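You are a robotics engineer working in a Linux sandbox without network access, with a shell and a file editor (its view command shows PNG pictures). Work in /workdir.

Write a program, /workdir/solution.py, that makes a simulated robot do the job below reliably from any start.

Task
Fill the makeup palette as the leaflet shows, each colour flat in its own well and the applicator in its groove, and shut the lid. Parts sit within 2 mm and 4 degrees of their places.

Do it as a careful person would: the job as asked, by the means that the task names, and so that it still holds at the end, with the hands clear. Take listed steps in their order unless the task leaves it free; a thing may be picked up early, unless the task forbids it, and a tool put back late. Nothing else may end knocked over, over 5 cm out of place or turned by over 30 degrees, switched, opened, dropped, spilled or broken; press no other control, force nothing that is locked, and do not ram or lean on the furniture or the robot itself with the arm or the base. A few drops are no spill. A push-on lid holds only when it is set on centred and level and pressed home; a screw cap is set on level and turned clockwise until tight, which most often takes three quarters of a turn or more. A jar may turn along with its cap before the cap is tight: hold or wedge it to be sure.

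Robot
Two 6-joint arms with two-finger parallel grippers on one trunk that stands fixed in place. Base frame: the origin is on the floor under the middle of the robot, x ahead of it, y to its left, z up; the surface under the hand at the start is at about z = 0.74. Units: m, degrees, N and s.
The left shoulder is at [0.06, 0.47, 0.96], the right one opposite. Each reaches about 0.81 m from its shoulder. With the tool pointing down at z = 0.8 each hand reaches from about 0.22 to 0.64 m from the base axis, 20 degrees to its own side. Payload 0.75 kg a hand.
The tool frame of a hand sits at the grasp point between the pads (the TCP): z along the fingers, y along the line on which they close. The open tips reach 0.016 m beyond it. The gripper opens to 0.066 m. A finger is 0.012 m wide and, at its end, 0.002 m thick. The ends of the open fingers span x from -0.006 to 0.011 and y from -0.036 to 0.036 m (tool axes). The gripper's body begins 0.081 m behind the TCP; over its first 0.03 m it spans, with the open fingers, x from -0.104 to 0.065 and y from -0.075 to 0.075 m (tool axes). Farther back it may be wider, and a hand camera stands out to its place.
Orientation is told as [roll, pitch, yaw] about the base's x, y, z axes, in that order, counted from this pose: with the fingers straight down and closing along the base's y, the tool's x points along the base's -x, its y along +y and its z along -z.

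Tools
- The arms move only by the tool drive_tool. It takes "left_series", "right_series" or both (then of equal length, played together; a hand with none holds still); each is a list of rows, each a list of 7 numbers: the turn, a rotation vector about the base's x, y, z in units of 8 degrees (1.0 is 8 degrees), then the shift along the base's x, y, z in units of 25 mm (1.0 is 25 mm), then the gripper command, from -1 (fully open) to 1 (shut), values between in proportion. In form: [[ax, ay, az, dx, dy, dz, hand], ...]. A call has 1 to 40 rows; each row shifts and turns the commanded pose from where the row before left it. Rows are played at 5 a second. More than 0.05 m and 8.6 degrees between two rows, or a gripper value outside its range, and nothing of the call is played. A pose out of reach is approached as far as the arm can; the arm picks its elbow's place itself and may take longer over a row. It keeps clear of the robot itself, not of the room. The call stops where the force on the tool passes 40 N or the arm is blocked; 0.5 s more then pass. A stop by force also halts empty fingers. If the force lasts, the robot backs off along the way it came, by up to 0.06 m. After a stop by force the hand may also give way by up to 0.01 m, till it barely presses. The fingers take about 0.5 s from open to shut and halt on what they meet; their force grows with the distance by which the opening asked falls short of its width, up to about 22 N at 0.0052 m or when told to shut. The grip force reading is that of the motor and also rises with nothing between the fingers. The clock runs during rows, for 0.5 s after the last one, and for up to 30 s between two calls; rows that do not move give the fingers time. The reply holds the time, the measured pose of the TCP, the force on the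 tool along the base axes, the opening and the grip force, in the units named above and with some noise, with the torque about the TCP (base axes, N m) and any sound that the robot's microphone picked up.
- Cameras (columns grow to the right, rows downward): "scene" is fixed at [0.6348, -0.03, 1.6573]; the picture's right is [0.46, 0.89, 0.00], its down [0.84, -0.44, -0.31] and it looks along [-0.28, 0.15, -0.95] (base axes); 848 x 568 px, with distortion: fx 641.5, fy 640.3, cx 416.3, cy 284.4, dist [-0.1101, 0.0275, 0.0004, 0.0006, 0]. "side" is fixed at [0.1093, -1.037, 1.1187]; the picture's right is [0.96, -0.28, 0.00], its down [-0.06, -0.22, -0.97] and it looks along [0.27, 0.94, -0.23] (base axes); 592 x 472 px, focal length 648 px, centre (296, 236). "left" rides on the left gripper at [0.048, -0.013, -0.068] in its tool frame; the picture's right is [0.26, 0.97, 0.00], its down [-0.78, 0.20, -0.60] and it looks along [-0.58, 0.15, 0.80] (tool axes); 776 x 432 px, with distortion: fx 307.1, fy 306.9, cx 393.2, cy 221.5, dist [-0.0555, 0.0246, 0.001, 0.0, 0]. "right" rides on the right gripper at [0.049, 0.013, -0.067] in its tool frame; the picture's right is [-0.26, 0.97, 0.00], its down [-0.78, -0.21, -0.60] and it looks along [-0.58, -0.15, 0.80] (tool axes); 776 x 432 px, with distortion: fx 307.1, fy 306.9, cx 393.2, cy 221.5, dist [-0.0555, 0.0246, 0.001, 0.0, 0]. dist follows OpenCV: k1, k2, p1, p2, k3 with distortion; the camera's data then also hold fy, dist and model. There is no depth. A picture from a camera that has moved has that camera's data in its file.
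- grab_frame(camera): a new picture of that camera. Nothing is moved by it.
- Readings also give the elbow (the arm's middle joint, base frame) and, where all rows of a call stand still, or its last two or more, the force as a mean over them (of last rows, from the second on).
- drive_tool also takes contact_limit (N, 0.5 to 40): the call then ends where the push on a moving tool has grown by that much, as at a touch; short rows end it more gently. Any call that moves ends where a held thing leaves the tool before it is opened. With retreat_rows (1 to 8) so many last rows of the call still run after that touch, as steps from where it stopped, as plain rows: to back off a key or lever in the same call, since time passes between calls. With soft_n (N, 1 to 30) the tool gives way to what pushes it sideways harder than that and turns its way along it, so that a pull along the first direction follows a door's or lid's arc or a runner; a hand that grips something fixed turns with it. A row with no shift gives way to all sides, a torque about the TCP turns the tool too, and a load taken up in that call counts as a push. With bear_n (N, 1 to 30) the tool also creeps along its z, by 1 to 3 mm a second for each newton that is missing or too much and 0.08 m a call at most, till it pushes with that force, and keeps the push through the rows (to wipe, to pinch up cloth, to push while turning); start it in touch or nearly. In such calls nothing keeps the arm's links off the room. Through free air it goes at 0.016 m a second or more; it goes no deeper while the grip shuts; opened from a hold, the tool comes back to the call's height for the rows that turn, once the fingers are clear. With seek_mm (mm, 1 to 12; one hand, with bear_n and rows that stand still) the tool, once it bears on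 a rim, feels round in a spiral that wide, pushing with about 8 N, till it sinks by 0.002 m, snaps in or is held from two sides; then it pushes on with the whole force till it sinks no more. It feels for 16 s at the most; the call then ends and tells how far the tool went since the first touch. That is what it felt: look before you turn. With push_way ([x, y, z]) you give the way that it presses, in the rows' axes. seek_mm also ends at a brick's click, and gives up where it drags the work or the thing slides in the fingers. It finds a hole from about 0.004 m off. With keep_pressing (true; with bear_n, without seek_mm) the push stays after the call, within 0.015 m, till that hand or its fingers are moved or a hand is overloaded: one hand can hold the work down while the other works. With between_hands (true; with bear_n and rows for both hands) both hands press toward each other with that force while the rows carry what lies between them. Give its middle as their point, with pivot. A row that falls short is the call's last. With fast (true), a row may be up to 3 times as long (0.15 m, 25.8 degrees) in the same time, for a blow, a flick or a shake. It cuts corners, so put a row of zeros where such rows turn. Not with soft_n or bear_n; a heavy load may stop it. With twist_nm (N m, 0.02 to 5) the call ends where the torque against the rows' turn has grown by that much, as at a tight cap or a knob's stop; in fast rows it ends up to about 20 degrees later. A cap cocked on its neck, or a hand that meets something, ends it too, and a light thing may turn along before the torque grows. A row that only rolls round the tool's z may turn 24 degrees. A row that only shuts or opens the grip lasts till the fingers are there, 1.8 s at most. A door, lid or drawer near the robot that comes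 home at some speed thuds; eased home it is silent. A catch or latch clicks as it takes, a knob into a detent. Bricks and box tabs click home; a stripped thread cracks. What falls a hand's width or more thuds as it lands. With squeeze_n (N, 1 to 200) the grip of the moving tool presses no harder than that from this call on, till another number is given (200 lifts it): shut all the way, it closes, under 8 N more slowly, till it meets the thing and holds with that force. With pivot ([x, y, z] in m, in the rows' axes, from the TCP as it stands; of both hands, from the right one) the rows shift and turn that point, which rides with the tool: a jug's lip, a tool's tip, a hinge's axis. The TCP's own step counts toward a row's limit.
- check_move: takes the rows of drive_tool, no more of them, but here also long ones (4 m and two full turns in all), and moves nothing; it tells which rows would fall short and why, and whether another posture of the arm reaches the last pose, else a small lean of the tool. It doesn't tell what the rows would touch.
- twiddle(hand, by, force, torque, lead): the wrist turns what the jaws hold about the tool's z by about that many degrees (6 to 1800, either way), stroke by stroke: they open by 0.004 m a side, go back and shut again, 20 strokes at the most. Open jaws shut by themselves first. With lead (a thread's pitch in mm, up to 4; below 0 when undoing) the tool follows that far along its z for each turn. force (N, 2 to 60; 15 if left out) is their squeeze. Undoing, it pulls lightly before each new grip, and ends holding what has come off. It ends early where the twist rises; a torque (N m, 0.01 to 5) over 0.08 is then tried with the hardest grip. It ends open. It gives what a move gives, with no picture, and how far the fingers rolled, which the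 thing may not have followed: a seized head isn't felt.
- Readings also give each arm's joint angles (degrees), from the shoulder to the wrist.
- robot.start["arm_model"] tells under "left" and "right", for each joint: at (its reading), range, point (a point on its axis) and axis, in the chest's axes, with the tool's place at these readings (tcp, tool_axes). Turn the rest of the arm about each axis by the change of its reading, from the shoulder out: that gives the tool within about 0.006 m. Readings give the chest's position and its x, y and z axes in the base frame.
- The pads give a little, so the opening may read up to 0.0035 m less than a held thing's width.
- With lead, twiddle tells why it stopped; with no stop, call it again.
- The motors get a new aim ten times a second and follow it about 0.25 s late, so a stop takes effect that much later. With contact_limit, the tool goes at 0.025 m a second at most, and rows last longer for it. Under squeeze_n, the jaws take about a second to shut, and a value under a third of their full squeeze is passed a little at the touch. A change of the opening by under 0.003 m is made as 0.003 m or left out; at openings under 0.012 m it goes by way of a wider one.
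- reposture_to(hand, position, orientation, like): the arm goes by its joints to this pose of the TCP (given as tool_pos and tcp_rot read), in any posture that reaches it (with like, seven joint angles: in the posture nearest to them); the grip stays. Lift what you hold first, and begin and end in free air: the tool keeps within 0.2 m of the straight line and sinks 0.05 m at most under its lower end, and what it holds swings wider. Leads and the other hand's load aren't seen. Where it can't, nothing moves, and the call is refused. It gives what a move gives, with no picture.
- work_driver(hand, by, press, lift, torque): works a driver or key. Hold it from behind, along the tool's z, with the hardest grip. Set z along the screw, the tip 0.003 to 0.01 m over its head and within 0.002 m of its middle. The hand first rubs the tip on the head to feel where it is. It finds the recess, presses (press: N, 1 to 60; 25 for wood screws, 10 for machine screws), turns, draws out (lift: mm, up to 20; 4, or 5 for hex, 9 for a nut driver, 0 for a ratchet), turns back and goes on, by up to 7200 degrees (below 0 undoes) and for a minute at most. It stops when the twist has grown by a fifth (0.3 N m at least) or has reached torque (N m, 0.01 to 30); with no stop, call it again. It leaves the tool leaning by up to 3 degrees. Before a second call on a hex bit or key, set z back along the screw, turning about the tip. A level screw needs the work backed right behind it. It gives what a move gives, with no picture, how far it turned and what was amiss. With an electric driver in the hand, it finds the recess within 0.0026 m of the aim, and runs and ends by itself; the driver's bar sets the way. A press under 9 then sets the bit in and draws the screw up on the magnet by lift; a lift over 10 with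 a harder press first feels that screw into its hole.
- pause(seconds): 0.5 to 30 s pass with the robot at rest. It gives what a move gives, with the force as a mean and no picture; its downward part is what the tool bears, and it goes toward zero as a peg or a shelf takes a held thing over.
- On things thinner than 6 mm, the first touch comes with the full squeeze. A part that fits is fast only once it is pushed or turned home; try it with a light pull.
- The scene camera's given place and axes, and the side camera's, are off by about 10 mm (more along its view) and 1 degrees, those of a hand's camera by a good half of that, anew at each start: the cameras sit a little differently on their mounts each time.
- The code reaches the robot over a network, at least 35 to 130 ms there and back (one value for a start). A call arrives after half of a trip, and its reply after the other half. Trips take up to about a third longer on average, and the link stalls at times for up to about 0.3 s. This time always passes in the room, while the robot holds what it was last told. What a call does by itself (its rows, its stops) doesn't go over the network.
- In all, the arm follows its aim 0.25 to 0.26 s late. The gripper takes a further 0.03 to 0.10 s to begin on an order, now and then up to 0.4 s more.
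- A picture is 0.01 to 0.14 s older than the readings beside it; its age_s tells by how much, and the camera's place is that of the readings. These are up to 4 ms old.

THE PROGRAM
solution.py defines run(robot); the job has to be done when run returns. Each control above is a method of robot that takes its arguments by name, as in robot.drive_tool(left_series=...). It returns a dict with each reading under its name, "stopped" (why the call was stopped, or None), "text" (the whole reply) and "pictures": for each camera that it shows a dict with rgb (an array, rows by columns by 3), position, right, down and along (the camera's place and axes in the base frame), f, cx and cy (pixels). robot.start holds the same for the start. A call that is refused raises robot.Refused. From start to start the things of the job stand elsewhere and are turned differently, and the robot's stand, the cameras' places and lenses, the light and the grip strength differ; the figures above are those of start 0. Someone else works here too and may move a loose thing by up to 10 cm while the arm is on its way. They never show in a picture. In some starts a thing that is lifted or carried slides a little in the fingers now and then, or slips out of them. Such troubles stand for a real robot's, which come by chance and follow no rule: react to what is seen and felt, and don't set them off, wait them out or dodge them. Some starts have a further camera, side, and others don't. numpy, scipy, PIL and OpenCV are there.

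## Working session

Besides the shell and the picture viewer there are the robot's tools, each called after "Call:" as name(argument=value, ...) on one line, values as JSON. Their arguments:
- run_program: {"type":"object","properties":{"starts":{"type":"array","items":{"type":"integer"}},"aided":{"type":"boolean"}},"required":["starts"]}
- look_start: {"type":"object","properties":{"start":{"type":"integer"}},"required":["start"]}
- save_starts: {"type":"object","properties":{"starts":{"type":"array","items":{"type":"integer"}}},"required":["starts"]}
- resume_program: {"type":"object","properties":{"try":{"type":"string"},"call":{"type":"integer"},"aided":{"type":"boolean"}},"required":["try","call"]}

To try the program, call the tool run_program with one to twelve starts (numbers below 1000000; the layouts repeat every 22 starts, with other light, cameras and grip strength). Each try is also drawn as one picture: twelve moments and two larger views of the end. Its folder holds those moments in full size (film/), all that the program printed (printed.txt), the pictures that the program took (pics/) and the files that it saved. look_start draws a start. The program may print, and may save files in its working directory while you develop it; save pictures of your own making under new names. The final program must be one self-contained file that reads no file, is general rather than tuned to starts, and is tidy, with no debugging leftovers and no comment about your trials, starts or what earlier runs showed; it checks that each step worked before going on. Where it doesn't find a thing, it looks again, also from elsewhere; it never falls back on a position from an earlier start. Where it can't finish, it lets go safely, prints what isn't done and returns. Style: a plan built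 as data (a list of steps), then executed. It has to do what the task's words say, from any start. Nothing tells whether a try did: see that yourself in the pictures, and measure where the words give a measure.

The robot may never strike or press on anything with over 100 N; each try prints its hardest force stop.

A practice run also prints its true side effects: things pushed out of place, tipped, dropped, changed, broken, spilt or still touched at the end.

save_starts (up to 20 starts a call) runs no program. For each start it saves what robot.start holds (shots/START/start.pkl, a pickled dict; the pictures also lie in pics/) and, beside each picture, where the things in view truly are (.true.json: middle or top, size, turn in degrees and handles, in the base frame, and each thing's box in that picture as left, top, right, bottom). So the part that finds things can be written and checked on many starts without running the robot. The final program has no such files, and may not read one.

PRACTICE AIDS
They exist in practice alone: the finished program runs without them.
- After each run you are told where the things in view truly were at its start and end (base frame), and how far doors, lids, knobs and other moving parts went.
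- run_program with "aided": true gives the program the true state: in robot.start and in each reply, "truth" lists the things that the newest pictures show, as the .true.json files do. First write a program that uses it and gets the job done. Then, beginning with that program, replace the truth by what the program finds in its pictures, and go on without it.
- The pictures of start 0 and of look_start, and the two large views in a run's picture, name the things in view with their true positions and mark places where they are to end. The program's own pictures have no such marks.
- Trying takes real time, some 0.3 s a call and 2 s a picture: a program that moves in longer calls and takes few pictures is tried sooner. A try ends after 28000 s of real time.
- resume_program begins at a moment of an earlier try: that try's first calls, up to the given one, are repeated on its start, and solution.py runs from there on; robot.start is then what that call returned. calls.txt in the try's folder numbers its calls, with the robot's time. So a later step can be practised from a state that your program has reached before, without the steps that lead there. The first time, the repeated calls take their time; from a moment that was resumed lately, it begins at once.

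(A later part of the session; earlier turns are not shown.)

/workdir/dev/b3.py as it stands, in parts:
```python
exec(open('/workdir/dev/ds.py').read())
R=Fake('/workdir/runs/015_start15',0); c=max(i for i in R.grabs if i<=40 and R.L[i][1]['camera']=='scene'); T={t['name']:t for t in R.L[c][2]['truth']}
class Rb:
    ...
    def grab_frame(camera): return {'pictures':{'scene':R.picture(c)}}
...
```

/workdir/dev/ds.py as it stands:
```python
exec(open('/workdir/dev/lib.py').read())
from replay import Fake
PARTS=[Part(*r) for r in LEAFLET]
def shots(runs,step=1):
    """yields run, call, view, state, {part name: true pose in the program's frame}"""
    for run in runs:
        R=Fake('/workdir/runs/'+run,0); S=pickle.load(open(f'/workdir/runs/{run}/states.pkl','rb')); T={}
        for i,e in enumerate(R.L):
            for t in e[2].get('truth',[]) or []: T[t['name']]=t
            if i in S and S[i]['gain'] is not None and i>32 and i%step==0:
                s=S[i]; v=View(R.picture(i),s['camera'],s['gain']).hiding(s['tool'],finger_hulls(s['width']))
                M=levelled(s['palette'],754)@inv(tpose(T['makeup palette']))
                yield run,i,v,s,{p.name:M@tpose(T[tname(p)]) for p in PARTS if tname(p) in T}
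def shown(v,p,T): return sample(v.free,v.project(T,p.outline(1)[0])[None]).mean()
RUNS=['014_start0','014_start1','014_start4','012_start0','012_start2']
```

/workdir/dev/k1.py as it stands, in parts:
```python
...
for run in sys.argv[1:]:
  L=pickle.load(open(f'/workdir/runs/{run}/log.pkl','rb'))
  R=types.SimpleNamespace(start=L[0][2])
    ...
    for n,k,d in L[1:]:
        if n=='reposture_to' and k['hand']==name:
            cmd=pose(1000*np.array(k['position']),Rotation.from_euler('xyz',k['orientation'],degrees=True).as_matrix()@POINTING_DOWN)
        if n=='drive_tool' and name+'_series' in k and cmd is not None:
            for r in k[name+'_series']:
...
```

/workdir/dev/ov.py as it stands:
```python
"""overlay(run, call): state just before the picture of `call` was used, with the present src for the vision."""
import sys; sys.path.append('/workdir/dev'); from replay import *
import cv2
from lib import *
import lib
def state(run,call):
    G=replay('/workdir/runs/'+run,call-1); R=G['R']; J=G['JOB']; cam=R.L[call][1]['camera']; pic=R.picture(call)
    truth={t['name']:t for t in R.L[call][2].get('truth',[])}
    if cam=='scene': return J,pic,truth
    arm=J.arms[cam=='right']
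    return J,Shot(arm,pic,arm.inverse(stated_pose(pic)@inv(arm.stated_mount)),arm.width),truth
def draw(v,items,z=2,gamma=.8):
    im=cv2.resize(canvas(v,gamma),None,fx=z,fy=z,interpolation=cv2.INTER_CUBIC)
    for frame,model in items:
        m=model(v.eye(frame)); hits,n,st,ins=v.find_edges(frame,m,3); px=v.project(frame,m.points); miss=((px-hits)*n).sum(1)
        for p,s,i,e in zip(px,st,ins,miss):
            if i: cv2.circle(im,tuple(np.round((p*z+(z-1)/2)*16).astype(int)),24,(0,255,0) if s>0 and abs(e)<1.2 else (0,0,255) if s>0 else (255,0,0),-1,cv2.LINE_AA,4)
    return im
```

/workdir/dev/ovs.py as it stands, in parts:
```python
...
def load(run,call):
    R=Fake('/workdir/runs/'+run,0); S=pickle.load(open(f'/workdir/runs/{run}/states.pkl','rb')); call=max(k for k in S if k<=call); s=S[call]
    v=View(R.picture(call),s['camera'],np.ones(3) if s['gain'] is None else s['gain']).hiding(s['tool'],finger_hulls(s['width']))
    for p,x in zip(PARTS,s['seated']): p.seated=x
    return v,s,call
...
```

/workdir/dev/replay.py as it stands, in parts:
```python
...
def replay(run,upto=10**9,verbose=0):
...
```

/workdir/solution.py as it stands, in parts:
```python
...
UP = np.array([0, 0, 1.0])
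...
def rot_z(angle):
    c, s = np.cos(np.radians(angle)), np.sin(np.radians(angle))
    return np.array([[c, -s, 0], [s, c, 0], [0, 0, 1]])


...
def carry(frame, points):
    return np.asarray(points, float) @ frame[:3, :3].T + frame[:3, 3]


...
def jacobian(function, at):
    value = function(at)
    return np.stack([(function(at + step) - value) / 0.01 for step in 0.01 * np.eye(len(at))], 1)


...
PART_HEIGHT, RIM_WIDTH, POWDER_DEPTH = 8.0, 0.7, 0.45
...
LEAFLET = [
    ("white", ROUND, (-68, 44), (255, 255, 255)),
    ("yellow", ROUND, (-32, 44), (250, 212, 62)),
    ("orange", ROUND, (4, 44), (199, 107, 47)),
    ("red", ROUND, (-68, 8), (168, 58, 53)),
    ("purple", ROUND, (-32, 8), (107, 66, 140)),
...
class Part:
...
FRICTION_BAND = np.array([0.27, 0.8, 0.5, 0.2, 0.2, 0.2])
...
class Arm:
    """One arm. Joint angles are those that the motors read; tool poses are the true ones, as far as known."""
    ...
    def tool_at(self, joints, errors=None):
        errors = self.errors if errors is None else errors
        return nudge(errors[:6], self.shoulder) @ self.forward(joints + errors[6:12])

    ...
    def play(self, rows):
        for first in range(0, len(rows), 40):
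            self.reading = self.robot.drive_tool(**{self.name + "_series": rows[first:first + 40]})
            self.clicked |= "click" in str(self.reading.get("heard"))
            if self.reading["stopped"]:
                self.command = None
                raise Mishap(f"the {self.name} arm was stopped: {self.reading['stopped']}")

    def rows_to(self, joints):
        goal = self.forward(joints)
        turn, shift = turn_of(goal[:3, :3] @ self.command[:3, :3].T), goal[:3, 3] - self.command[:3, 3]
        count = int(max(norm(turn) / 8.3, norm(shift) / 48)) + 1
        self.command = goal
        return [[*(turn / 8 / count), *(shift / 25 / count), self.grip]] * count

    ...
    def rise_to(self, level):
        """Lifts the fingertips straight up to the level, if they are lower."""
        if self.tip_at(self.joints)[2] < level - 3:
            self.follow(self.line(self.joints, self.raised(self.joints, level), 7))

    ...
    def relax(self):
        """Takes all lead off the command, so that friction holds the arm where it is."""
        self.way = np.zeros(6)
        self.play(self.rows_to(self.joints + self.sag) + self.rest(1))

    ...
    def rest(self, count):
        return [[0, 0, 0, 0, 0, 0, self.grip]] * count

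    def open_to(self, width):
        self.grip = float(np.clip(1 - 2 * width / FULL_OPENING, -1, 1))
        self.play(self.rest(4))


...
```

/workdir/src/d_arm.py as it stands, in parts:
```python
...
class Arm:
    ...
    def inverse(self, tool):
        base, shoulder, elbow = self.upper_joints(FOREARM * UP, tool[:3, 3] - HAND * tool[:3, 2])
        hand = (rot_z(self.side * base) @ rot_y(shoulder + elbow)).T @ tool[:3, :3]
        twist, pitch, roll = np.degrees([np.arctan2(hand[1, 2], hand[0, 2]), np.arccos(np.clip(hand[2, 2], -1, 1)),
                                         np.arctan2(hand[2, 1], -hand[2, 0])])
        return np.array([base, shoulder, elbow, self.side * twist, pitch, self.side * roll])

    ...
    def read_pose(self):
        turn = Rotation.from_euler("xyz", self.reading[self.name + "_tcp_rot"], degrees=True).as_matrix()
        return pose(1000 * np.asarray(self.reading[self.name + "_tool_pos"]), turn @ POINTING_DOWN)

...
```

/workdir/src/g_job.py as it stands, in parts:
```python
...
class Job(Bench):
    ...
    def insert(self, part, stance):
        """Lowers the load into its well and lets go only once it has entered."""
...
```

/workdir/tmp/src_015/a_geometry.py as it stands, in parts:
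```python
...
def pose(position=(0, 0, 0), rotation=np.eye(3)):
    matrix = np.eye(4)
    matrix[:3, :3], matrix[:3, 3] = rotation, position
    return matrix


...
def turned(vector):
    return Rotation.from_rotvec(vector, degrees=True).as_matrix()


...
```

```bash
cd /workdir && cat > dev/k2.py <<'E'
"""k2.py RUN CALL: state literal for a wiggle experiment"""
import sys,pickle,numpy as np
sys.path.insert(0,'/workdir/dev')
from replay import replay
run,call=sys.argv[1],int(sys.argv[2])
G=replay('/workdir/runs/'+run,call); J=G['JOB']; part,stance,held,_=J.load; a=stance.arm
L=G['R'].L; pose,turned,Rotation=G['pose'],G['turned'],G['Rotation']
for n,k,d in L[1:call+1]:
    if n=='reposture_to' and k['hand']==a.name: cmd=pose(1000*np.array(k['position']),Rotation.from_euler('xyz',k['orientation'],degrees=True).as_matrix()@G['POINTING_DOWN'])
    if n=='drive_tool' and a.name+'_series' in k:
        for r in k[a.name+'_series']: cmd=pose(cmd[:3,3]+25*np.array(r[3:6]),turned(8*np.array(r[:3]))@cmd[:3,:3])
S=dict(name=a.name,errors=a.errors.tolist(),sag=a.sag.tolist(),command=cmd.tolist(),way=a.way.tolist(),held=held.tolist(),palette=J.sight.palette.tolist(),part=part.name,heading=float(stance.heading),t=L[call][2]['time_s'])
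try: A=pickle.load(open('/workdir/tmp/k2.pkl','rb'))
except Exception: A={}
A[(run,call)]=S; pickle.dump(A,open('/workdir/tmp/k2.pkl','wb')); print(S['part'],S['t'],a.inverse(cmd)-a.inverse(a.read_pose())-a.sag)
E
(time python3 dev/k2.py 016_start16 179) 2>&1 | tail -4 & python3 dev/k2.py 016_start0 138; wait; awk '/\[13[0-9]\]|\[14[0-9]\]/' runs/016_start0/debug.txt | grep -E 'sink|press|release|TRUTH|lie' | cut -c1-200;  awk '/\[22[0-9]\]|\[23[0-9]\]/' runs/016_start0/debug.txt | grep -E 'sink|press|release|TRUTH|lie' | cut -c1-200; awk '/\[64[0-9]\]|\[65[0-9]\]/' runs/016_start16/debug.txt | grep -E 'sink|press|release|TRUTH|lie' | cut -c1-200
```

```text
orange 244.9 [ 0.26095101  0.97895673 -0.68977771  0.49382916  0.41531649 -0.3523575 ]

real	0m31.891s
user	0m30.668s
sys	0m0.403s
  [131] sink [ 0.07  0.68 -5.64] [ 0.23  0.66 -0.31 -0.14 -0.32  0.15]
  [132] sink [-0.54  3.01 -6.03] [-0.19  0.78 -0.35 -0.1   0.38  0.13]
  [133] sink [ 0.87 -1.74 -0.17] [-0.21  0.74 -0.28  0.31  0.57 -0.34]
  [134] sink [-0.58 -1.08 -1.48] [-0.03  0.79 -0.7  -0.43  0.27  0.46]
  [135] sink [-2.57  2.03 -3.76] [ 0.33  0.59 -0.11  0.12  0.39  0.23]
  [136] sink [ 0.57 -0.19  1.65] [0.3  0.54 0.21 0.15 0.65 0.04]
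  [136] press 1.18 [0.3  0.54 0.21 0.15 0.65 0.04]
  [137] press 2.02 [ 0.29  0.74 -0.55  0.38  0.35 -0.17]
  [138] press 2.04 [ 0.26  0.98 -0.69  0.49  0.42 -0.35]
  [139] press 0.45 [ 0.24  1.05 -0.82  0.65  0.71 -0.63]
[140] at release: free 3.6 missing [ 0.57 -0.19  1.65] entered 3.1
[140] TRUTH orange eyeshadow pan [0.25 1.08 5.  ] tilt 5 yaw -31.0 palette [0.458, -0.008, 0.748] -91.0
[146] lie orange 1.0 76 [-0.12 -0.01  1.5   6.72 -3.03 -0.01] highest 3.2
[146] TRUTH orange eyeshadow pan [0.27 0.08 5.  ] tilt 7 yaw -31.0 palette [0.458, -0.008, 0.748] -91.0
[146] MISHAP Mishap("the orange doesn't lie flat in its well")
  [220] sink [ 0.46  2.83 -3.3 ] [0.27 0.84 0.11 0.24 0.01 0.11]
  [221] sink [-0.45  0.05 -3.06] [ 0.33  0.56  0.17 -0.31 -0.48  0.23]
  [222] sink [-0.5  -0.13 -3.07] [ 0.4   0.63  0.15 -0.17 -0.47  0.1 ]
  [223] sink [-0.22  0.02 -1.58] [ 0.39  0.61  0.08 -0.04 -0.35  0.15]
  [224] sink [-0.12 -0.08 -1.48] [ 0.38  0.71  0.01 -0.04 -0.36  0.13]
  [225] sink [ 0.17 -0.17 -0.98] [ 0.34  0.79 -0.12 -0.   -0.33  0.05]
  [226] sink [ 0.17 -0.38 -0.98] [ 0.33  0.84 -0.09 -0.02 -0.37  0.08]
  [227] sink [ 0.16 -0.56  1.01] [ 0.32  0.67 -0.02  0.05 -0.27 -0.05]
  [227] press 2.31 [ 0.32  0.67 -0.02  0.05 -0.27 -0.05]
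  [228] press 1.92 [ 0.29  0.93 -0.26  0.23 -0.26 -0.31]
  [229] press 1.84 [ 0.3   1.22 -0.55  0.39 -0.11 -0.37]
  [230] press 1.58 [ 0.31  1.05  0.22 -0.02 -0.89  0.08]
[232] at release: free 4.1 missing [ 0.16 -0.56  1.01] entered 2.9
[232] TRUTH orange eyeshadow pan [-1.75  1.05  7.  ] tilt 1 yaw -28.0 palette [0.458, -0.008, 0.748] -91.0
[238] lie orange 1.0 76 [-0.12 -0.05  1.77  3.05  6.31  0.  ] highest 3.4
[238] TRUTH orange eyeshadow pan [-0.73  0.06  5.  ] tilt 8 yaw -27.0 palette [0.458, -0.008, 0.748] -91.0
[238] MISHAP Mishap("the orange doesn't lie flat in its well")
  [645] sink [-1.19  0.11 -6.87] [ 0.33  0.77 -0.49 -0.06 -0.16  0.09]
  [646] sink [-1.36 -0.44 -4.8 ] [ 0.33  0.66 -0.41 -0.26  0.03  0.3 ]
  [647] sink [-0.35 -0.19 -2.94] [ 0.33  0.51  0.44 -0.3  -0.06  0.34]
  [648] sink [-0.56 -0.56 -2.84] [ 0.33  0.58  0.44 -0.5   0.02  0.6 ]
  [649] sink [-0.18 -0.71 -2.06] [ 0.27  0.64  0.3  -0.67  0.29  0.76]
  [650] sink [ 1.87  0.86 -0.48] [-0.15  0.63  0.27 -0.14 -0.13  0.41]
  [651] sink [-1.1   0.17 -1.04] [-0.13  0.65 -0.38 -0.08  0.14  0.19]
  [652] sink [-0.37 -0.51 -0.94] [ 0.23  0.64  0.44 -0.1   0.09  0.12]
  [653] sink [ 0.12 -0.24  0.44] [ 0.26  0.52 -0.24 -0.02 -0.1   0.22]
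  [653] press 2.66 [ 0.26  0.52 -0.24 -0.02 -0.1   0.22]
  [654] press 2.55 [ 0.26  0.87 -0.39 -0.01 -0.01  0.21]
  [655] press 2.45 [ 0.27  1.23 -0.58 -0.02  0.05  0.15]
  [656] press 2.16 [ 0.33  1.46 -0.61 -0.19 -0.15  0.24]
[658] at release: free 3.9 missing [ 0.12 -0.24  0.44] entered 2.1
[658] TRUTH blusher pan [-0.29  1.03  6.  ] tilt 1 yaw 0.0 palette [0.449, -0.112, 0.748] -93.0
```

```bash
cd /workdir && python3 dev/k2.py 016_start16 179; python3 dev/k2.py 016_start0 230; python3 dev/k2.py 016_start16 656
cat > dev/k3_tail.py <<'E'
def dbg(*a,**k): pass
def run(robot):
    np.set_printoptions(suppress=True,precision=2,linewidth=200)
    S=min(STATES,key=lambda s:abs(s['t']-robot.start['time_s']))
    name=S['name']
    import types
    st=dict(robot.start); 
    fake=types.SimpleNamespace(start={**st,'pictures':{name:dict(right=[1,0,0],down=[0,1,0],along=[0,0,1],position=[0,0,0])}})
    a=Arm(fake,name); a.robot=robot; a.grip=1.0
    a.errors,a.sag,a.command,a.way=(np.array(S[k]) for k in ('errors','sag','command','way'))
    held,palette=np.array(S['held']),np.array(S['palette'])
    part=[Part(*r) for r in LEAFLET if r[0]==S['part']][0]
    base,brim=carry(held,-PART_HEIGHT*UP),(palette@part.well)[:3,3]
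    def show(label):
        T={t['name']:t for t in a.reading.get('truth',[])}
        n=[k for k in T if k.startswith(part.name)]
        t=T[n[0]] if n else {}
        print(label,'base',carry(a.tool,base)-brim,'lead',a.inverse(a.command)-a.joints-a.sag,t.get('centre'),t.get('tilt'),T.get('makeup palette',{}).get('centre'))
    show('start')
    start=a.joints
    slopes=jacobian(lambda upper: carry(a.tool_at(np.r_[upper,start[3:]]),base),start[:3])
    for angle in ANGLES:
        side=rot_z(S['heading']+angle)[:,0]
        start=a.joints
        lead=slopes.T@(SIDE*side-DOWN*UP)*57.3e-3/1.6
        way=np.sign(np.linalg.solve(slopes,side-UP)); way[1]=1
        aim=a.inverse(a.command); aim[:3]=(start+a.sag)[:3]+lead+way*FRICTION_BAND[:3]
        a.play(a.rows_to(aim)+a.rest(1)); show(angle)
    a.relax(); show('relaxed')
    a.open_to(a.width+7); show('open')
    a.rise_to(786); robot.grab_frame(camera='scene'); a.reading=robot.pause(seconds=0.5); show('end')
E
cat > dev/k3.sh <<'E'
cd /workdir; cat src/[a-d]_*.py > solution.py; python3 -c "
import pickle; print('STATES=',list(pickle.load(open('tmp/k2.pkl','rb')).values()))" >> solution.py; echo "$1" >> solution.py; cat dev/k3_tail.py >> solution.py; python3 -m py_compile solution.py
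E
sh dev/k3.sh "ANGLES=(0,180,90,270); SIDE=1.2; DOWN=2.0"; grep -c . solution.py
```

```text
orange 340.9 [ 0.14964943  1.37652171 -0.84144352  0.45004221 -0.26962358 -0.49617086]
orange 400.6 [ 0.31095837  1.04507007  0.21732798 -0.01600476 -0.88607988  0.07778607]
blusher 1104.6 [ 0.33395641  1.46402092 -0.60818869 -0.18621997 -0.14552311  0.23622829]
617
```

Call:
resume_program(try="016_start16", call=179, aided=true)

```text
start 16: the program ran to its end; ended at 351 s after 9 calls; force stops 0; side effects: none; picture: runs/017_start16/film.png
truly, at the start (base frame, m): makeup palette middle [0.449, -0.112, 0.748], turned -93.0 degrees; white eyeshadow pan middle [0.467, 0.061, 0.76], turned -88.0 degrees; yellow eyeshadow pan middle [0.413, 0.059, 0.76], turned -88.0 degrees; orange eyeshadow pan middle [0.52, 0.118, 0.76], turned -88.0 degrees; red eyeshadow pan middle [0.408, 0.169, 0.76], turned -88.0 degrees; purple eyeshadow pan middle [0.522, 0.063, 0.76], turned -88.0 degrees; blue eyeshadow pan middle [0.463, 0.171, 0.76], turned -88.0 degrees; green eyeshadow pan middle [0.41, 0.114, 0.76], turned -88.0 degrees; brown eyeshadow pan middle [0.518, 0.173, 0.76], turned -88.0 degrees; black eyeshadow pan middle [0.465, 0.116, 0.76], turned -88.0 degrees; highlighter pan middle [0.465, -0.27, 0.76], turned -87.0 degrees; blusher pan middle [0.41, -0.27, 0.76], turned -87.0 degrees; bronzer pan middle [0.52, -0.27, 0.76], turned -87.0 degrees; applicator middle [0.465, -0.335, 0.76], turned 0.0 degrees; palette lid middle [0.553, -0.118, 0.82], turned to 112.8 degrees (shut 0.0, open 115.0); eyeshadow board middle [0.465, 0.116, 0.748], turned -88.0 degrees
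truly, at the end (base frame, m): makeup palette middle [0.449, -0.112, 0.748], turned -93.0 degrees; white eyeshadow pan middle [0.495, -0.047, 0.753], turned -121.0 degrees; yellow eyeshadow pan middle [0.492, -0.083, 0.753], turned -112.0 degrees; orange eyeshadow pan middle [0.491, -0.119, 0.755], turned -48.0 degrees; red eyeshadow pan middle [0.408, 0.169, 0.76], turned -88.0 degrees; purple eyeshadow pan middle [0.522, 0.063, 0.76], turned -88.0 degrees; blue eyeshadow pan middle [0.463, 0.171, 0.76], turned -88.0 degrees; green eyeshadow pan middle [0.41, 0.114, 0.76], turned -88.0 degrees; brown eyeshadow pan middle [0.518, 0.173, 0.76], turned -88.0 degrees; black eyeshadow pan middle [0.465, 0.116, 0.76], turned -88.0 degrees; highlighter pan middle [0.465, -0.27, 0.76], turned -87.0 degrees; blusher pan middle [0.41, -0.27, 0.76], turned -87.0 degrees; bronzer pan middle [0.52, -0.27, 0.76], turned -87.0 degrees; applicator middle [0.465, -0.335, 0.76], turned 0.0 degrees; palette lid middle [0.554, -0.118, 0.82], turned to 113.5 degrees (shut 0.0, open 115.0); blusher board middle [0.465, -0.295, 0.748], turned -90.0 degrees
truly, parts that move: palette lid turns from 0 (shut) to 115 (open) degrees: 112.8 at the start, 112.8 to 113.5 on the way, 113.5 at the end
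start base [ 0.27  0.11 -1.75] lead [ 0.18  1.4  -0.89  0.47 -0.23 -0.5 ] [0.491, -0.118, 0.756] 3 [0.449, -0.112, 0.748]
0 base [ 0.04 -0.29 -2.89] lead [-0.73  1.4  -0.13  0.87 -0.21 -0.95] [0.491, -0.119, 0.755] 8 [0.449, -0.112, 0.748]
180 base [-0.34 -0.04 -3.31] lead [ 0.62  1.27  0.11  0.31 -0.61 -0.22] [0.491, -0.119, 0.755] 9 [0.449, -0.112, 0.748]
90 base [-0.29 -0.15 -3.45] lead [-0.29  1.31 -0.36  0.12 -0.61 -0.18] [0.491, -0.119, 0.755] 9 [0.449, -0.112, 0.748]
270 base [-0.16  0.21 -3.95] lead [ 0.25  1.54  1.02  0.81 -0.45 -0.3 ] [0.491, -0.119, 0.755] 8 [0.449, -0.112, 0.748]
relaxed base [-0.55 -0.04 -3.53] lead [-0.04  0.07 -0.05 -0.04 -0.13  0.17] [0.491, -0.119, 0.755] 8 [0.449, -0.112, 0.748]
open base [-0.73 -1.02 -3.38] lead [ 0.04  0.14 -0.05 -0.44 -0.3   0.34] [0.491, -0.119, 0.755] 8 [0.449, -0.112, 0.748]
end base [-1.45 -2.63 23.54] lead [-0.05 -0.78  0.41  0.08 -0.17 -0.04] [0.491, -0.119, 0.755] 8 [0.449, -0.112, 0.748]
```

```bash
cd /workdir && sh dev/k3.sh "ANGLES=(0,180,90,270,0,180); SIDE=3.0; DOWN=1.5"
```

```text
(no output)
```

Call:
resume_program(try="016_start16", call=179, aided=true)

```text
start 16: the program ran to its end; ended at 353 s after 11 calls; force stops 0; side effects: none; picture: runs/018_start16/film.png
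truly, at the start (base frame, m): makeup palette middle [0.449, -0.112, 0.748], turned -93.0 degrees; white eyeshadow pan middle [0.467, 0.061, 0.76], turned -88.0 degrees; yellow eyeshadow pan middle [0.413, 0.059, 0.76], turned -88.0 degrees; orange eyeshadow pan middle [0.52, 0.118, 0.76], turned -88.0 degrees; red eyeshadow pan middle [0.408, 0.169, 0.76], turned -88.0 degrees; purple eyeshadow pan middle [0.522, 0.063, 0.76], turned -88.0 degrees; blue eyeshadow pan middle [0.463, 0.171, 0.76], turned -88.0 degrees; green eyeshadow pan middle [0.41, 0.114, 0.76], turned -88.0 degrees; brown eyeshadow pan middle [0.518, 0.173, 0.76], turned -88.0 degrees; black eyeshadow pan middle [0.465, 0.116, 0.76], turned -88.0 degrees; highlighter pan middle [0.465, -0.27, 0.76], turned -87.0 degrees; blusher pan middle [0.41, -0.27, 0.76], turned -87.0 degrees; bronzer pan middle [0.52, -0.27, 0.76], turned -87.0 degrees; applicator middle [0.465, -0.335, 0.76], turned 0.0 degrees; palette lid middle [0.553, -0.118, 0.82], turned to 112.8 degrees (shut 0.0, open 115.0); eyeshadow board middle [0.465, 0.116, 0.748], turned -88.0 degrees
truly, at the end (base frame, m): makeup palette middle [0.45, -0.112, 0.748], turned -93.0 degrees; white eyeshadow pan middle [0.495, -0.046, 0.753], turned -121.0 degrees; yellow eyeshadow pan middle [0.493, -0.082, 0.753], turned -112.0 degrees; orange eyeshadow pan middle [0.491, -0.117, 0.753], turned -49.0 degrees; red eyeshadow pan middle [0.408, 0.169, 0.76], turned -88.0 degrees; purple eyeshadow pan middle [0.522, 0.063, 0.76], turned -88.0 degrees; blue eyeshadow pan middle [0.463, 0.171, 0.76], turned -88.0 degrees; green eyeshadow pan middle [0.41, 0.114, 0.76], turned -88.0 degrees; brown eyeshadow pan middle [0.518, 0.173, 0.76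], turned -88.0 degrees; black eyeshadow pan middle [0.465, 0.116, 0.76], turned -88.0 degrees; highlighter pan middle [0.465, -0.27, 0.76], turned -87.0 degrees; blusher pan middle [0.41, -0.27, 0.76], turned -87.0 degrees; bronzer pan middle [0.52, -0.27, 0.76], turned -87.0 degrees; applicator middle [0.465, -0.335, 0.76], turned 0.0 degrees; palette lid middle [0.557, -0.117, 0.819], turned to 115.0 degrees (shut 0.0, open 115.0); blusher board middle [0.465, -0.295, 0.748], turned -90.0 degrees
truly, parts that move: palette lid turns from 0 (shut) to 115 (open) degrees: 112.8 at the start, 112.8 to 115 on the way, 115 at the end
start base [ 0.27  0.11 -1.75] lead [ 0.18  1.4  -0.89  0.47 -0.23 -0.5 ] [0.491, -0.118, 0.756] 3 [0.449, -0.112, 0.748]
0 base [-0.31 -0.47 -3.09] lead [-1.27  1.31  0.04  0.21 -0.3  -0.23] [0.491, -0.119, 0.755] 8 [0.449, -0.112, 0.748]
180 base [-0.5   0.3  -3.08] lead [ 1.19  1.09 -0.29  0.11 -0.47 -0.1 ] [0.491, -0.118, 0.755] 8 [0.449, -0.112, 0.748]
90 base [-0.05  0.6  -3.03] lead [-0.47  0.85 -0.76  0.25 -0.58 -0.47] [0.491, -0.118, 0.755] 8 [0.449, -0.112, 0.748]
270 base [ 0.12  0.66 -4.1 ] lead [ 0.45  1.6   1.25  0.81 -0.19  0.07] [0.491, -0.118, 0.755] 8 [0.449, -0.112, 0.748]
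0 base [ 0.09 -0.22 -4.75] lead [-1.1   1.39  0.22 -0.17 -0.33  0.23] [0.491, -0.118, 0.754] 4 [0.449, -0.112, 0.748]
180 base [ 0.15  1.38 -4.55] lead [ 1.09  1.07 -0.37  0.4  -0.35 -0.74] [0.491, -0.117, 0.754] 4 [0.45, -0.112, 0.748]
relaxed base [ 0.05  1.06 -4.44] lead [ 0.    0.04 -0.05  0.   -0.04  0.08] [0.491, -0.117, 0.754] 4 [0.45, -0.112, 0.748]
open base [ 1.02  1.86 -3.82] lead [ 0.02  0.03  0.02  0.3   0.13 -0.11] [0.491, -0.117, 0.753] 0 [0.45, -0.112, 0.748]
end base [ 0.68  0.5  24.66] lead [ 0.   -0.73  0.44 -0.06 -0.13  0.19] [0.491, -0.117, 0.753] 0 [0.45, -0.112, 0.748]
```

```bash
cd /workdir && python3 - <<'E'
s=open('dev/k3_tail.py').read()
i=s.index("    for angle in ANGLES"); j=s.index("    a.relax()")
s=s[:i]+'''    rows=[]
    for angle in ANGLES:
        side=rot_z(S['heading']+angle)[:,0]
        lead=slopes.T@(SIDE*side-DOWN*UP)*57.3e-3/1.6
        way=np.sign(np.linalg.solve(slopes,side-UP)); way[1]=1
        aim=a.inverse(a.command); aim[:3]=(start+a.sag)[:3]+lead+way*FRICTION_BAND[:3]
        rows+=a.rows_to(aim)+a.rest(2)
    a.play(rows); show('rocked')
'''+s[j:]
open('dev/k3_tail.py','w').write(s)
E
sh dev/k3.sh "ANGLES=range(0,1080,135); SIDE=3.0; DOWN=2.2"
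```

```text
(no output)
```

Call:
resume_program(try="016_start16", call=179, aided=true)

```text
start 16: the program ran to its end; ended at 353 s after 6 calls; force stops 0; side effects: none; picture: runs/019_start16/film.png
truly, at the start (base frame, m): makeup palette middle [0.449, -0.112, 0.748], turned -93.0 degrees; white eyeshadow pan middle [0.467, 0.061, 0.76], turned -88.0 degrees; yellow eyeshadow pan middle [0.413, 0.059, 0.76], turned -88.0 degrees; orange eyeshadow pan middle [0.52, 0.118, 0.76], turned -88.0 degrees; red eyeshadow pan middle [0.408, 0.169, 0.76], turned -88.0 degrees; purple eyeshadow pan middle [0.522, 0.063, 0.76], turned -88.0 degrees; blue eyeshadow pan middle [0.463, 0.171, 0.76], turned -88.0 degrees; green eyeshadow pan middle [0.41, 0.114, 0.76], turned -88.0 degrees; brown eyeshadow pan middle [0.518, 0.173, 0.76], turned -88.0 degrees; black eyeshadow pan middle [0.465, 0.116, 0.76], turned -88.0 degrees; highlighter pan middle [0.465, -0.27, 0.76], turned -87.0 degrees; blusher pan middle [0.41, -0.27, 0.76], turned -87.0 degrees; bronzer pan middle [0.52, -0.27, 0.76], turned -87.0 degrees; applicator middle [0.465, -0.335, 0.76], turned 0.0 degrees; palette lid middle [0.553, -0.118, 0.82], turned to 112.8 degrees (shut 0.0, open 115.0); eyeshadow board middle [0.465, 0.116, 0.748], turned -88.0 degrees
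truly, at the end (base frame, m): makeup palette middle [0.45, -0.111, 0.748], turned -93.0 degrees; white eyeshadow pan middle [0.496, -0.045, 0.753], turned -121.0 degrees; yellow eyeshadow pan middle [0.493, -0.082, 0.753], turned -111.0 degrees; orange eyeshadow pan middle [0.491, -0.117, 0.753], turned -44.0 degrees; red eyeshadow pan middle [0.408, 0.169, 0.76], turned -88.0 degrees; purple eyeshadow pan middle [0.522, 0.063, 0.76], turned -88.0 degrees; blue eyeshadow pan middle [0.463, 0.171, 0.76], turned -88.0 degrees; green eyeshadow pan middle [0.41, 0.114, 0.76], turned -88.0 degrees; brown eyeshadow pan middle [0.518, 0.173, 0.76], turned -88.0 degrees; black eyeshadow pan middle [0.465, 0.116, 0.76], turned -88.0 degrees; highlighter pan middle [0.465, -0.27, 0.76], turned -87.0 degrees; blusher pan middle [0.41, -0.27, 0.76], turned -87.0 degrees; bronzer pan middle [0.52, -0.27, 0.76], turned -87.0 degrees; applicator middle [0.465, -0.335, 0.76], turned 0.0 degrees; palette lid middle [0.557, -0.116, 0.819], turned to 115.0 degrees (shut 0.0, open 115.0); blusher board middle [0.465, -0.295, 0.748], turned -90.0 degrees
truly, parts that move: palette lid turns from 0 (shut) to 115 (open) degrees: 112.8 at the start, 112.8 to 115 on the way, 115 at the end
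start base [ 0.27  0.11 -1.75] lead [ 0.18  1.4  -0.89  0.47 -0.23 -0.5 ] [0.491, -0.118, 0.756] 3 [0.449, -0.112, 0.748]
rocked base [-0.26 -0.26 -5.16] lead [ 1.    1.27  1.23  1.03 -0.2  -0.29] [0.491, -0.119, 0.754] 2 [0.449, -0.112, 0.748]
relaxed base [-0.36 -0.67 -4.77] lead [ 0.03  0.11 -0.12  0.    0.03  0.18] [0.491, -0.119, 0.754] 2 [0.449, -0.112, 0.748]
open base [ 2.08 -2.51 -3.84] lead [ 0.35  0.22 -0.22  0.35  0.24 -0.07] [0.491, -0.118, 0.753] 0 [0.45, -0.111, 0.748]
end base [ 1.34 -3.76 24.33] lead [-0.01 -0.72  0.39 -0.07 -0.1   0.16] [0.491, -0.117, 0.753] 0 [0.45, -0.111, 0.748]
```

Call:
resume_program(try="016_start0", call=230, aided=true)

```text
start 0: the program ran to its end; ended at 413 s after 6 calls; force stops 0; side effects: none; picture: runs/020_start0/film.png
truly, at the start (base frame, m): makeup palette middle [0.458, -0.007, 0.748], turned -91.0 degrees; white eyeshadow pan middle [0.465, 0.16, 0.76], turned -90.0 degrees; yellow eyeshadow pan middle [0.41, 0.16, 0.76], turned -90.0 degrees; orange eyeshadow pan middle [0.52, 0.215, 0.76], turned -90.0 degrees; red eyeshadow pan middle [0.41, 0.27, 0.76], turned -90.0 degrees; purple eyeshadow pan middle [0.52, 0.16, 0.76], turned -90.0 degrees; blue eyeshadow pan middle [0.465, 0.27, 0.76], turned -90.0 degrees; green eyeshadow pan middle [0.41, 0.215, 0.76], turned -90.0 degrees; brown eyeshadow pan middle [0.52, 0.27, 0.76], turned -90.0 degrees; black eyeshadow pan middle [0.465, 0.215, 0.76], turned -90.0 degrees; highlighter pan middle [0.465, -0.17, 0.76], turned -87.0 degrees; blusher pan middle [0.41, -0.17, 0.76], turned -87.0 degrees; bronzer pan middle [0.52, -0.17, 0.76], turned -87.0 degrees; applicator middle [0.465, -0.235, 0.76], turned 0.0 degrees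; palette lid middle [0.563, -0.008, 0.82], turned to 112.8 degrees (shut 0.0, open 115.0); blusher board middle [0.465, -0.195, 0.748], turned -90.0 degrees
truly, at the end (base frame, m): makeup palette middle [0.46, -0.006, 0.748], turned -91.0 degrees; white eyeshadow pan middle [0.502, 0.062, 0.753], turned -115.0 degrees; yellow eyeshadow pan middle [0.501, 0.026, 0.753], turned -122.0 degrees; orange eyeshadow pan middle [0.502, -0.01, 0.755], turned -117.0 degrees; red eyeshadow pan middle [0.41, 0.27, 0.76], turned -90.0 degrees; purple eyeshadow pan middle [0.52, 0.16, 0.76], turned -90.0 degrees; blue eyeshadow pan middle [0.465, 0.27, 0.76], turned -90.0 degrees; green eyeshadow pan middle [0.41, 0.215, 0.76], turned -90.0 degrees; brown eyeshadow pan middle [0.52, 0.27, 0.76], turned -90.0 degrees; black eyeshadow pan middle [0.465, 0.215, 0.76], turned -90.0 degrees; highlighter pan middle [0.465, -0.17, 0.76], turned -87.0 degrees; blusher pan middle [0.41, -0.17, 0.76], turned -87.0 degrees; bronzer pan middle [0.52, -0.17, 0.76], turned -87.0 degrees; applicator middle [0.465, -0.235, 0.76], turned 0.0 degrees; palette lid middle [0.567, -0.007, 0.819], turned to 115.0 degrees (shut 0.0, open 115.0); blusher board middle [0.465, -0.195, 0.748], turned -90.0 degrees
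truly, parts that move: palette lid turns from 0 (shut) to 115 (open) degrees: 112.8 at the start, 112.8 to 115 on the way, 115 at the end
start base [ 0.66  0.8  -2.45] lead [ 0.31  1.    0.33 -0.05 -0.94  0.13] [0.5, -0.011, 0.757] 0 [0.458, -0.008, 0.748]
rocked base [ 2.96  1.69 -3.57] lead [ 1.28  1.74  0.97  0.76  0.04 -0.14] [0.502, -0.01, 0.756] 5 [0.46, -0.006, 0.748]
relaxed base [ 2.84  1.55 -3.38] lead [-0.03 -0.04  0.12  0.01 -0.22  0.09] [0.502, -0.01, 0.756] 5 [0.46, -0.006, 0.748]
open base [ 3.17  1.21 -3.08] lead [-0.02 -0.01  0.08  0.15 -0.24 -0.09] [0.502, -0.01, 0.755] 10 [0.46, -0.006, 0.748]
end base [ 3.24  0.11 21.5 ] lead [-0.01 -0.88  0.45  0.19 -0.01 -0.15] [0.502, -0.01, 0.755] 10 [0.46, -0.006, 0.748]
```

Call:
resume_program(try="016_start16", call=656, aided=true)

```text
start 16: the program ran to its end; ended at 1116 s after 6 calls; force stops 0; side effects: none; picture: runs/021_start16/film.png
truly, at the start (base frame, m): makeup palette middle [0.449, -0.112, 0.748], turned -93.0 degrees; white eyeshadow pan middle [0.467, 0.061, 0.76], turned -88.0 degrees; yellow eyeshadow pan middle [0.413, 0.059, 0.76], turned -88.0 degrees; orange eyeshadow pan middle [0.52, 0.118, 0.76], turned -88.0 degrees; red eyeshadow pan middle [0.408, 0.169, 0.76], turned -88.0 degrees; purple eyeshadow pan middle [0.522, 0.063, 0.76], turned -88.0 degrees; blue eyeshadow pan middle [0.463, 0.171, 0.76], turned -88.0 degrees; green eyeshadow pan middle [0.41, 0.114, 0.76], turned -88.0 degrees; brown eyeshadow pan middle [0.518, 0.173, 0.76], turned -88.0 degrees; black eyeshadow pan middle [0.465, 0.116, 0.76], turned -88.0 degrees; highlighter pan middle [0.465, -0.27, 0.76], turned -87.0 degrees; blusher pan middle [0.41, -0.27, 0.76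], turned -87.0 degrees; bronzer pan middle [0.52, -0.27, 0.76], turned -87.0 degrees; applicator middle [0.465, -0.335, 0.76], turned 0.0 degrees; palette lid middle [0.553, -0.118, 0.82], turned to 112.8 degrees (shut 0.0, open 115.0); eyeshadow board middle [0.465, 0.116, 0.748], turned -88.0 degrees
truly, at the end (base frame, m): makeup palette middle [0.45, -0.112, 0.748], turned -93.0 degrees; white eyeshadow pan middle [0.496, -0.047, 0.753], turned -121.0 degrees; yellow eyeshadow pan middle [0.493, -0.083, 0.753], turned -112.0 degrees; orange eyeshadow pan middle [0.491, -0.118, 0.753], turned -49.0 degrees; red eyeshadow pan middle [0.459, -0.045, 0.753], turned -111.0 degrees; purple eyeshadow pan middle [0.457, -0.08, 0.753], turned -112.0 degrees; blue eyeshadow pan middle [0.455, -0.117, 0.753], turned -142.0 degrees; green eyeshadow pan middle [0.423, -0.043, 0.753], turned -115.0 degrees; brown eyeshadow pan middle [0.421, -0.078, 0.753], turned -102.0 degrees; black eyeshadow pan middle [0.419, -0.114, 0.753], turned -81.0 degrees; highlighter pan middle [0.489, -0.172, 0.753], turned -93.0 degrees; blusher pan middle [0.453, -0.17, 0.753], turned -93.0 degrees; bronzer pan middle [0.52, -0.27, 0.76], turned -87.0 degrees; applicator middle [0.465, -0.335, 0.76], turned 0.0 degrees; palette lid middle [0.557, -0.118, 0.819], turned to 115.0 degrees (shut 0.0, open 115.0); blusher board middle [0.465, -0.295, 0.748], turned -90.0 degrees
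truly, parts that move: palette lid turns from 0 (shut) to 115 (open) degrees: 112.8 at the start, 112.8 to 115 on the way, 115 at the end
start base [ 0.71  0.33 -2.91] lead [ 0.36  1.29 -0.57 -0.32 -0.11  0.33] [0.453, -0.17, 0.755] 5 [0.45, -0.112, 0.748]
rocked base [ 1.05  0.07 -3.9 ] lead [-1.12  1.11 -0.2  -0.16 -0.24 -0.11] [0.453, -0.17, 0.755] 4 [0.45, -0.112, 0.748]
relaxed base [ 0.95  0.25 -3.71] lead [-0.02  0.01  0.04  0.04 -0.07  0.02] [0.453, -0.17, 0.755] 4 [0.45, -0.112, 0.748]
open base [ 1.32  0.28 -3.52] lead [-0.05  0.08 -0.05  0.04  0.16  0.  ] [0.453, -0.17, 0.753] 0 [0.45, -0.112, 0.748]
end base [ 2.93  1.16 25.02] lead [-0.03 -0.84  0.62  0.22 -0.02 -0.2 ] [0.453, -0.17, 0.753] 0 [0.45, -0.112, 0.748]
```

```bash
cd /workdir && grep -E "MISHAP" runs/016_start*/debug.txt | cut -c1-150; grep -E -B38 "don't get round" runs/016_start0/debug.txt | grep -E "sink|again|grasp|part |round" | cut -c1-170 | head -70
```

```text
runs/016_start0/debug.txt:[146] MISHAP Mishap("the orange doesn't lie flat in its well")
runs/016_start0/debug.txt:[238] MISHAP Mishap("the orange doesn't lie flat in its well")
runs/016_start0/debug.txt:[430] MISHAP Mishap("the blue doesn't lie flat in its well")
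runs/016_start0/debug.txt:[521] MISHAP Mishap("the blue doesn't lie flat in its well")
runs/016_start0/debug.txt:[543] MISHAP Mishap("the fingers don't get round the blue")
runs/016_start0/debug.txt:[742] MISHAP Mishap("the black doesn't lie flat in its well")
runs/016_start0/debug.txt:[768] MISHAP Mishap("the fingers don't get round the black")
runs/016_start0/debug.txt:[985] MISHAP Mishap("the blusher doesn't go into its well")
runs/016_start0/debug.txt:[1133] MISHAP Mishap("the applicator doesn't lie flat in its well")
runs/016_start15/debug.txt:[19] MISHAP Mishap('the palette is not where it was')
runs/016_start16/debug.txt:[188] MISHAP Mishap("the orange doesn't lie flat in its well")
runs/016_start16/debug.txt:[423] MISHAP Mishap("the green doesn't lie flat in its well")
runs/016_start16/debug.txt:[712] MISHAP Mishap("the blusher doesn't go into its well")
[529] grasp blue left [  1.  26. -80.] [  1.  26. 260.] 0.4 [330.   0. 748.]
  [533] part blue 1.0 found [-0.18  0.7  -1.98] lean 0.0 residual [ 0.   -0.    0.01  0.35  0.31  0.  ] z 757.4
  [535] part blue 1.0 found [0.05 0.51 0.09] lean 0.0 residual [ 0.01  0.25  0.11  0.49  0.33 -0.6 ] z 757.4
  [536] sink [ 3.01 -0.73 -4.77] [ 0.17  0.66  0.23  0.26  0.1  -0.16]
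  [537] sink [-0.37 -0.32 -4.4 ] [-0.04  0.55 -0.22 -0.09 -0.12 -0.08]
  [538] sink [-0.57  0.11 -4.41] [ 0.41  0.63 -0.22 -0.24 -0.1   0.47]
  [539] sink [-0.37  0.22 -3.61] [ 0.49  0.66 -0.24 -0.27  0.    0.5 ]
  [540] sink [-0.37 -0.01 -1.5 ] [ 0.47  0.52 -0.22 -0.18  0.15  0.38]
  [541] sink [ 0.46  0.6  -1.02] [ 0.41  0.53 -0.18 -0.3   0.08  0.51]
  [542] sink [0.57 0.61 0.18] [ 0.4   0.51 -0.26 -0.36  0.21  0.58]
[543] MISHAP Mishap("the fingers don't get round the blue")
[750] grasp black right [  1.  26. 109.] [  1.  26. 120.] 0.3 [330.   0. 748.]
  [754] part black 1.0 found [ 0.77 -0.08 -2.1 ] lean 0.0 residual [-0.   -0.    0.    0.22 -0.15  0.  ] z 756.6
  [756] part black 1.0 found [-0.19  0.2   0.77] lean 0.0 residual [-0.08  0.09  0.36  0.3  -0.2  -0.13] z 757.0
  [757] sink [ 3.28  0.51 -3.23] [-0.3   0.62  0.25 -0.07  0.04 -0.  ]
  [758] sink [ 1.   -0.6  -4.24] [-0.35  0.8  -0.48 -0.04  0.04  0.1 ]
  [759] sink [-0.16 -0.41 -3.91] [-0.36  0.93 -0.59 -0.02  0.24  0.16]
  [760] sink [-0.7   0.6  -1.77] [-0.28  0.89 -0.72  0.02  0.48  0.21]
  [761] sink [ 0.44  1.42 -0.6 ] [ 0.2   0.83 -0.66  0.05  0.03  0.14]
  [762] sink [-0.07  1.22 -0.6 ] [ 0.31  0.89 -0.76  0.07  0.03  0.2 ]
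  [763] sink [-0.11  1.12 -0.58] [ 0.29  1.   -0.9   0.07  0.19  0.2 ]
  [764] sink [ 0.1   0.73 -0.78] [ 0.25  1.05 -0.88  0.1   0.16  0.13]
  [765] sink [-0.23  0.43 -0.67] [ 0.23  1.11 -0.88  0.12  0.25  0.1 ]
  [766] sink [-0.23  0.33 -0.67] [ 0.22  1.16 -0.89  0.13  0.24  0.08]
  [767] sink [-0.33  0.24 -0.67] [ 0.22  1.23 -0.93  0.14  0.22  0.07]
[768] MISHAP Mishap("the fingers don't get round the black")
```

```bash
cd /workdir && awk '/^ *\[([0-9]|1[0-9]|2[0-9]|3[0-9])\]/' runs/016_start15/debug.txt | grep -v TEXT | grep -v route | cut -c1-170 | head -50; cat dev/pic.py; cat dev/ovs.py | head -30
```

```text
  [5] palette fit 1.0 411
[5] scene palette 1.0 None
  [5] white [533.87 182.31 764.  ]
  [5] yellow [478.92 182.44 764.  ]
  [5] orange [589.22 237.22 764.  ]
  [5] red [479.25 292.03 764.  ]
  [5] purple [588.95 182.16 764.  ]
  [5] blue [534.31 292.24 764.  ]
  [5] green [479.04 237.31 764.  ]
  [5] brown [589.89 292.23 764.  ]
  [5] black [534.3  236.91 764.  ]
  [5] highlighter [ 542.07 -141.61  764.  ]
  [5] blusher [ 487.04 -143.07  764.  ]
  [5] bronzer [ 597.7  -139.89  764.  ]
  [5] applicator [ 544.54 -206.87  764.  ]
  [5] hover right (True, 26, 0) [0. 0. 0.] 0.8
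[13] mount [0.99, 0.99, 0.99, 0.99, 0.99, 0.33] [  6.84   4.16 -12.23  -0.13  -0.3    0.44]
  [13] palette fit 0.26 92
  [13] palette fit 0.99 322
[13] palette 0.99 322 [-21.94  25.85   0.44  -0.08  -0.02  -0.97]
  [13] hover right (True, 12, 30) [0. 0. 0.] 2.6
  [15] palette fit 1.0 206
[15] palette 1.0 206 [ 3.95  2.98 -0.41 -0.02  0.02  1.2 ]
  [15] hover right (True, 38, 90) [0. 0. 0.] 2.4
  [19] palette fit 0.12 36
  [19] palette fit 0.35 100
[19] MISHAP Mishap('the palette is not where it was')
  [22] palette fit 1.0 395
[22] scene palette 1.0 [ 1.17 -3.58 -0.51  0.16 -0.02 -3.64]
  [22] hover right (True, 26, 0) [0. 0. 0.] 1.1
[30] mount [0.99, 0.99, 0.99, 0.99, 0.99, 0.38] [  6.77   4.16 -12.03  -0.11  -0.26   0.46]
  [30] palette fit 0.26 97
  [30] palette fit 1.0 361
[30] moved palette [-16.72  25.48   0.71   0.06  -0.14  -3.41]
[30] palette 1.0 361 [-16.96  26.09   0.38   0.14  -0.1   -3.24]
  [30] hover right (True, 12, 15) [0. 0. 0.] 2.3
  [32] palette fit 1.0 247
  [32] palette 1.0 247 [ 0.48  0.6  -0.15 -0.09  0.09  0.48]
  [32] hover right (True, 38, 105) [0. 0. 0.] 2.4
  [36] palette fit 1.0 261
[36] palette 1.0 261 [-0.94  2.35  0.57 -0.09  0.06  0.19]
  [36] hover left (True, 26, 225) [0. 0. 0.] 1.5
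"""pic.py run:call ... -> montage of the pictures of these calls"""
import sys; sys.path.append('/workdir/dev'); from replay import *; from mont import mont; import cv2
ims=[]
for a in sys.argv[1:]:
    if a.isdigit(): call=int(a)
    else: run,call=a.split(':'); call=int(call); R=Fake('/workdir/runs/'+run,0)
    call=max(i for i in R.grabs if i<=call); im=R.picture(call)['rgb'][:,:,::-1].copy(); f=520/im.shape[1]
    im=cv2.resize(im,None,fx=f,fy=f,interpolation=cv2.INTER_AREA); cv2.putText(im,f'{run}:{call}',(5,15),0,.5,(0,255,255)); ims.append(im)
mont(ims,'tmp/m.png',3)
"""ovs.py run call... : palette model (state after the look) over the picture"""
exec(open('/workdir/dev/ds.py').read())
exec("def draw"+open('/workdir/dev/ov.py').read().split("def draw")[1])
def load(run,call):
    R=Fake('/workdir/runs/'+run,0); S=pickle.load(open(f'/workdir/runs/{run}/states.pkl','rb')); call=max(k for k in S if k<=call); s=S[call]
    v=View(R.picture(call),s['camera'],np.ones(3) if s['gain'] is None else s['gain']).hiding(s['tool'],finger_hulls(s['width']))
    for p,x in zip(PARTS,s['seated']): p.seated=x
    return v,s,call
if __name__=='__main__':
    ims=[]
    for c in sys.argv[2:]:
        v,s,c=load(sys.argv[1],int(c)); m=partial(palette_edges,PARTS); f=fit_edges({v:m},s['palette'],(4,4,4,1.5,1.5,1.5),(8,5,3,3),tolerance=1.6)
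        print(c,f.support,step_of(inv(s['palette'])@f.pose)); ims.append(draw(v,[(f.pose,m)],2 if len(sys.argv)<4 else 1))
    mont(ims,'tmp/m.png',2)
```

```bash
cd /workdir && cat > dev/moves.py <<'E'
"""moves.py RUN...: true jumps of things (over 4 mm) while not near a hand"""
import pickle,sys,numpy as np
for run in sys.argv[1:]:
    L=pickle.load(open(f'/workdir/runs/{run}/log.pkl','rb')); last={}
    for i,(n,k,d) in enumerate(L):
        for t in d.get('truth') or []:
            if 'centre' not in t or 'lid' in t['name']: continue
            c=np.array(t['centre'])*1000
            if t['name'] in last:
                j,c0,y0=last[t['name']]
                near=min(np.linalg.norm(np.array(d[h+'_tool_pos'])*1000-c) for h in('left','right')) if 'left_tool_pos' in d else 999
                if np.linalg.norm(c-c0)>4 and ('palette' in t['name'] or 'board' in t['name'] or near>40): print(run,j,i,t['name'],c0,'->',c,y0,t['yaw'],'tilt',t.get('tilt'),round(near))
            last[t['name']]=(i,c,t['yaw'])
E
python3 dev/moves.py 016_start15 016_start0 016_start5 016_start16 | cut -c1-160 | head -60
```

```text
Traceback (most recent call last):
  File "/workdir/dev/moves.py", line 13, in <module>
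    last[t['name']]=(i,c,t['yaw'])
                         ~^^^^^^^
KeyError: 'yaw'
```

```bash
cd /workdir && sed -i "s/t\['yaw'\]/t.get('yaw')/g" dev/moves.py && python3 dev/moves.py 016_start15 016_start0 016_start5 016_start16 | cut -c1-160 | head -60; python3 dev/pic.py 016_start15:13 15 19 30 32 36
```

```text
016_start15 17 18 makeup palette [536.   7. 748.] -> [508.  -5. 748.] 79.0 76.0 tilt 0 55
016_start15 72 73 makeup palette [504.  -9. 748.] -> [490.  -8. 748.] 76.0 75.0 tilt 0 76
016_start15 73 74 makeup palette [490.  -8. 748.] -> [461.   3. 748.] 75.0 76.0 tilt 0 75
016_start15 74 75 makeup palette [461.   3. 748.] -> [431.  12. 748.] 76.0 76.0 tilt 0 75
016_start15 75 76 makeup palette [431.  12. 748.] -> [405.  19. 748.] 76.0 76.0 tilt 0 75
```

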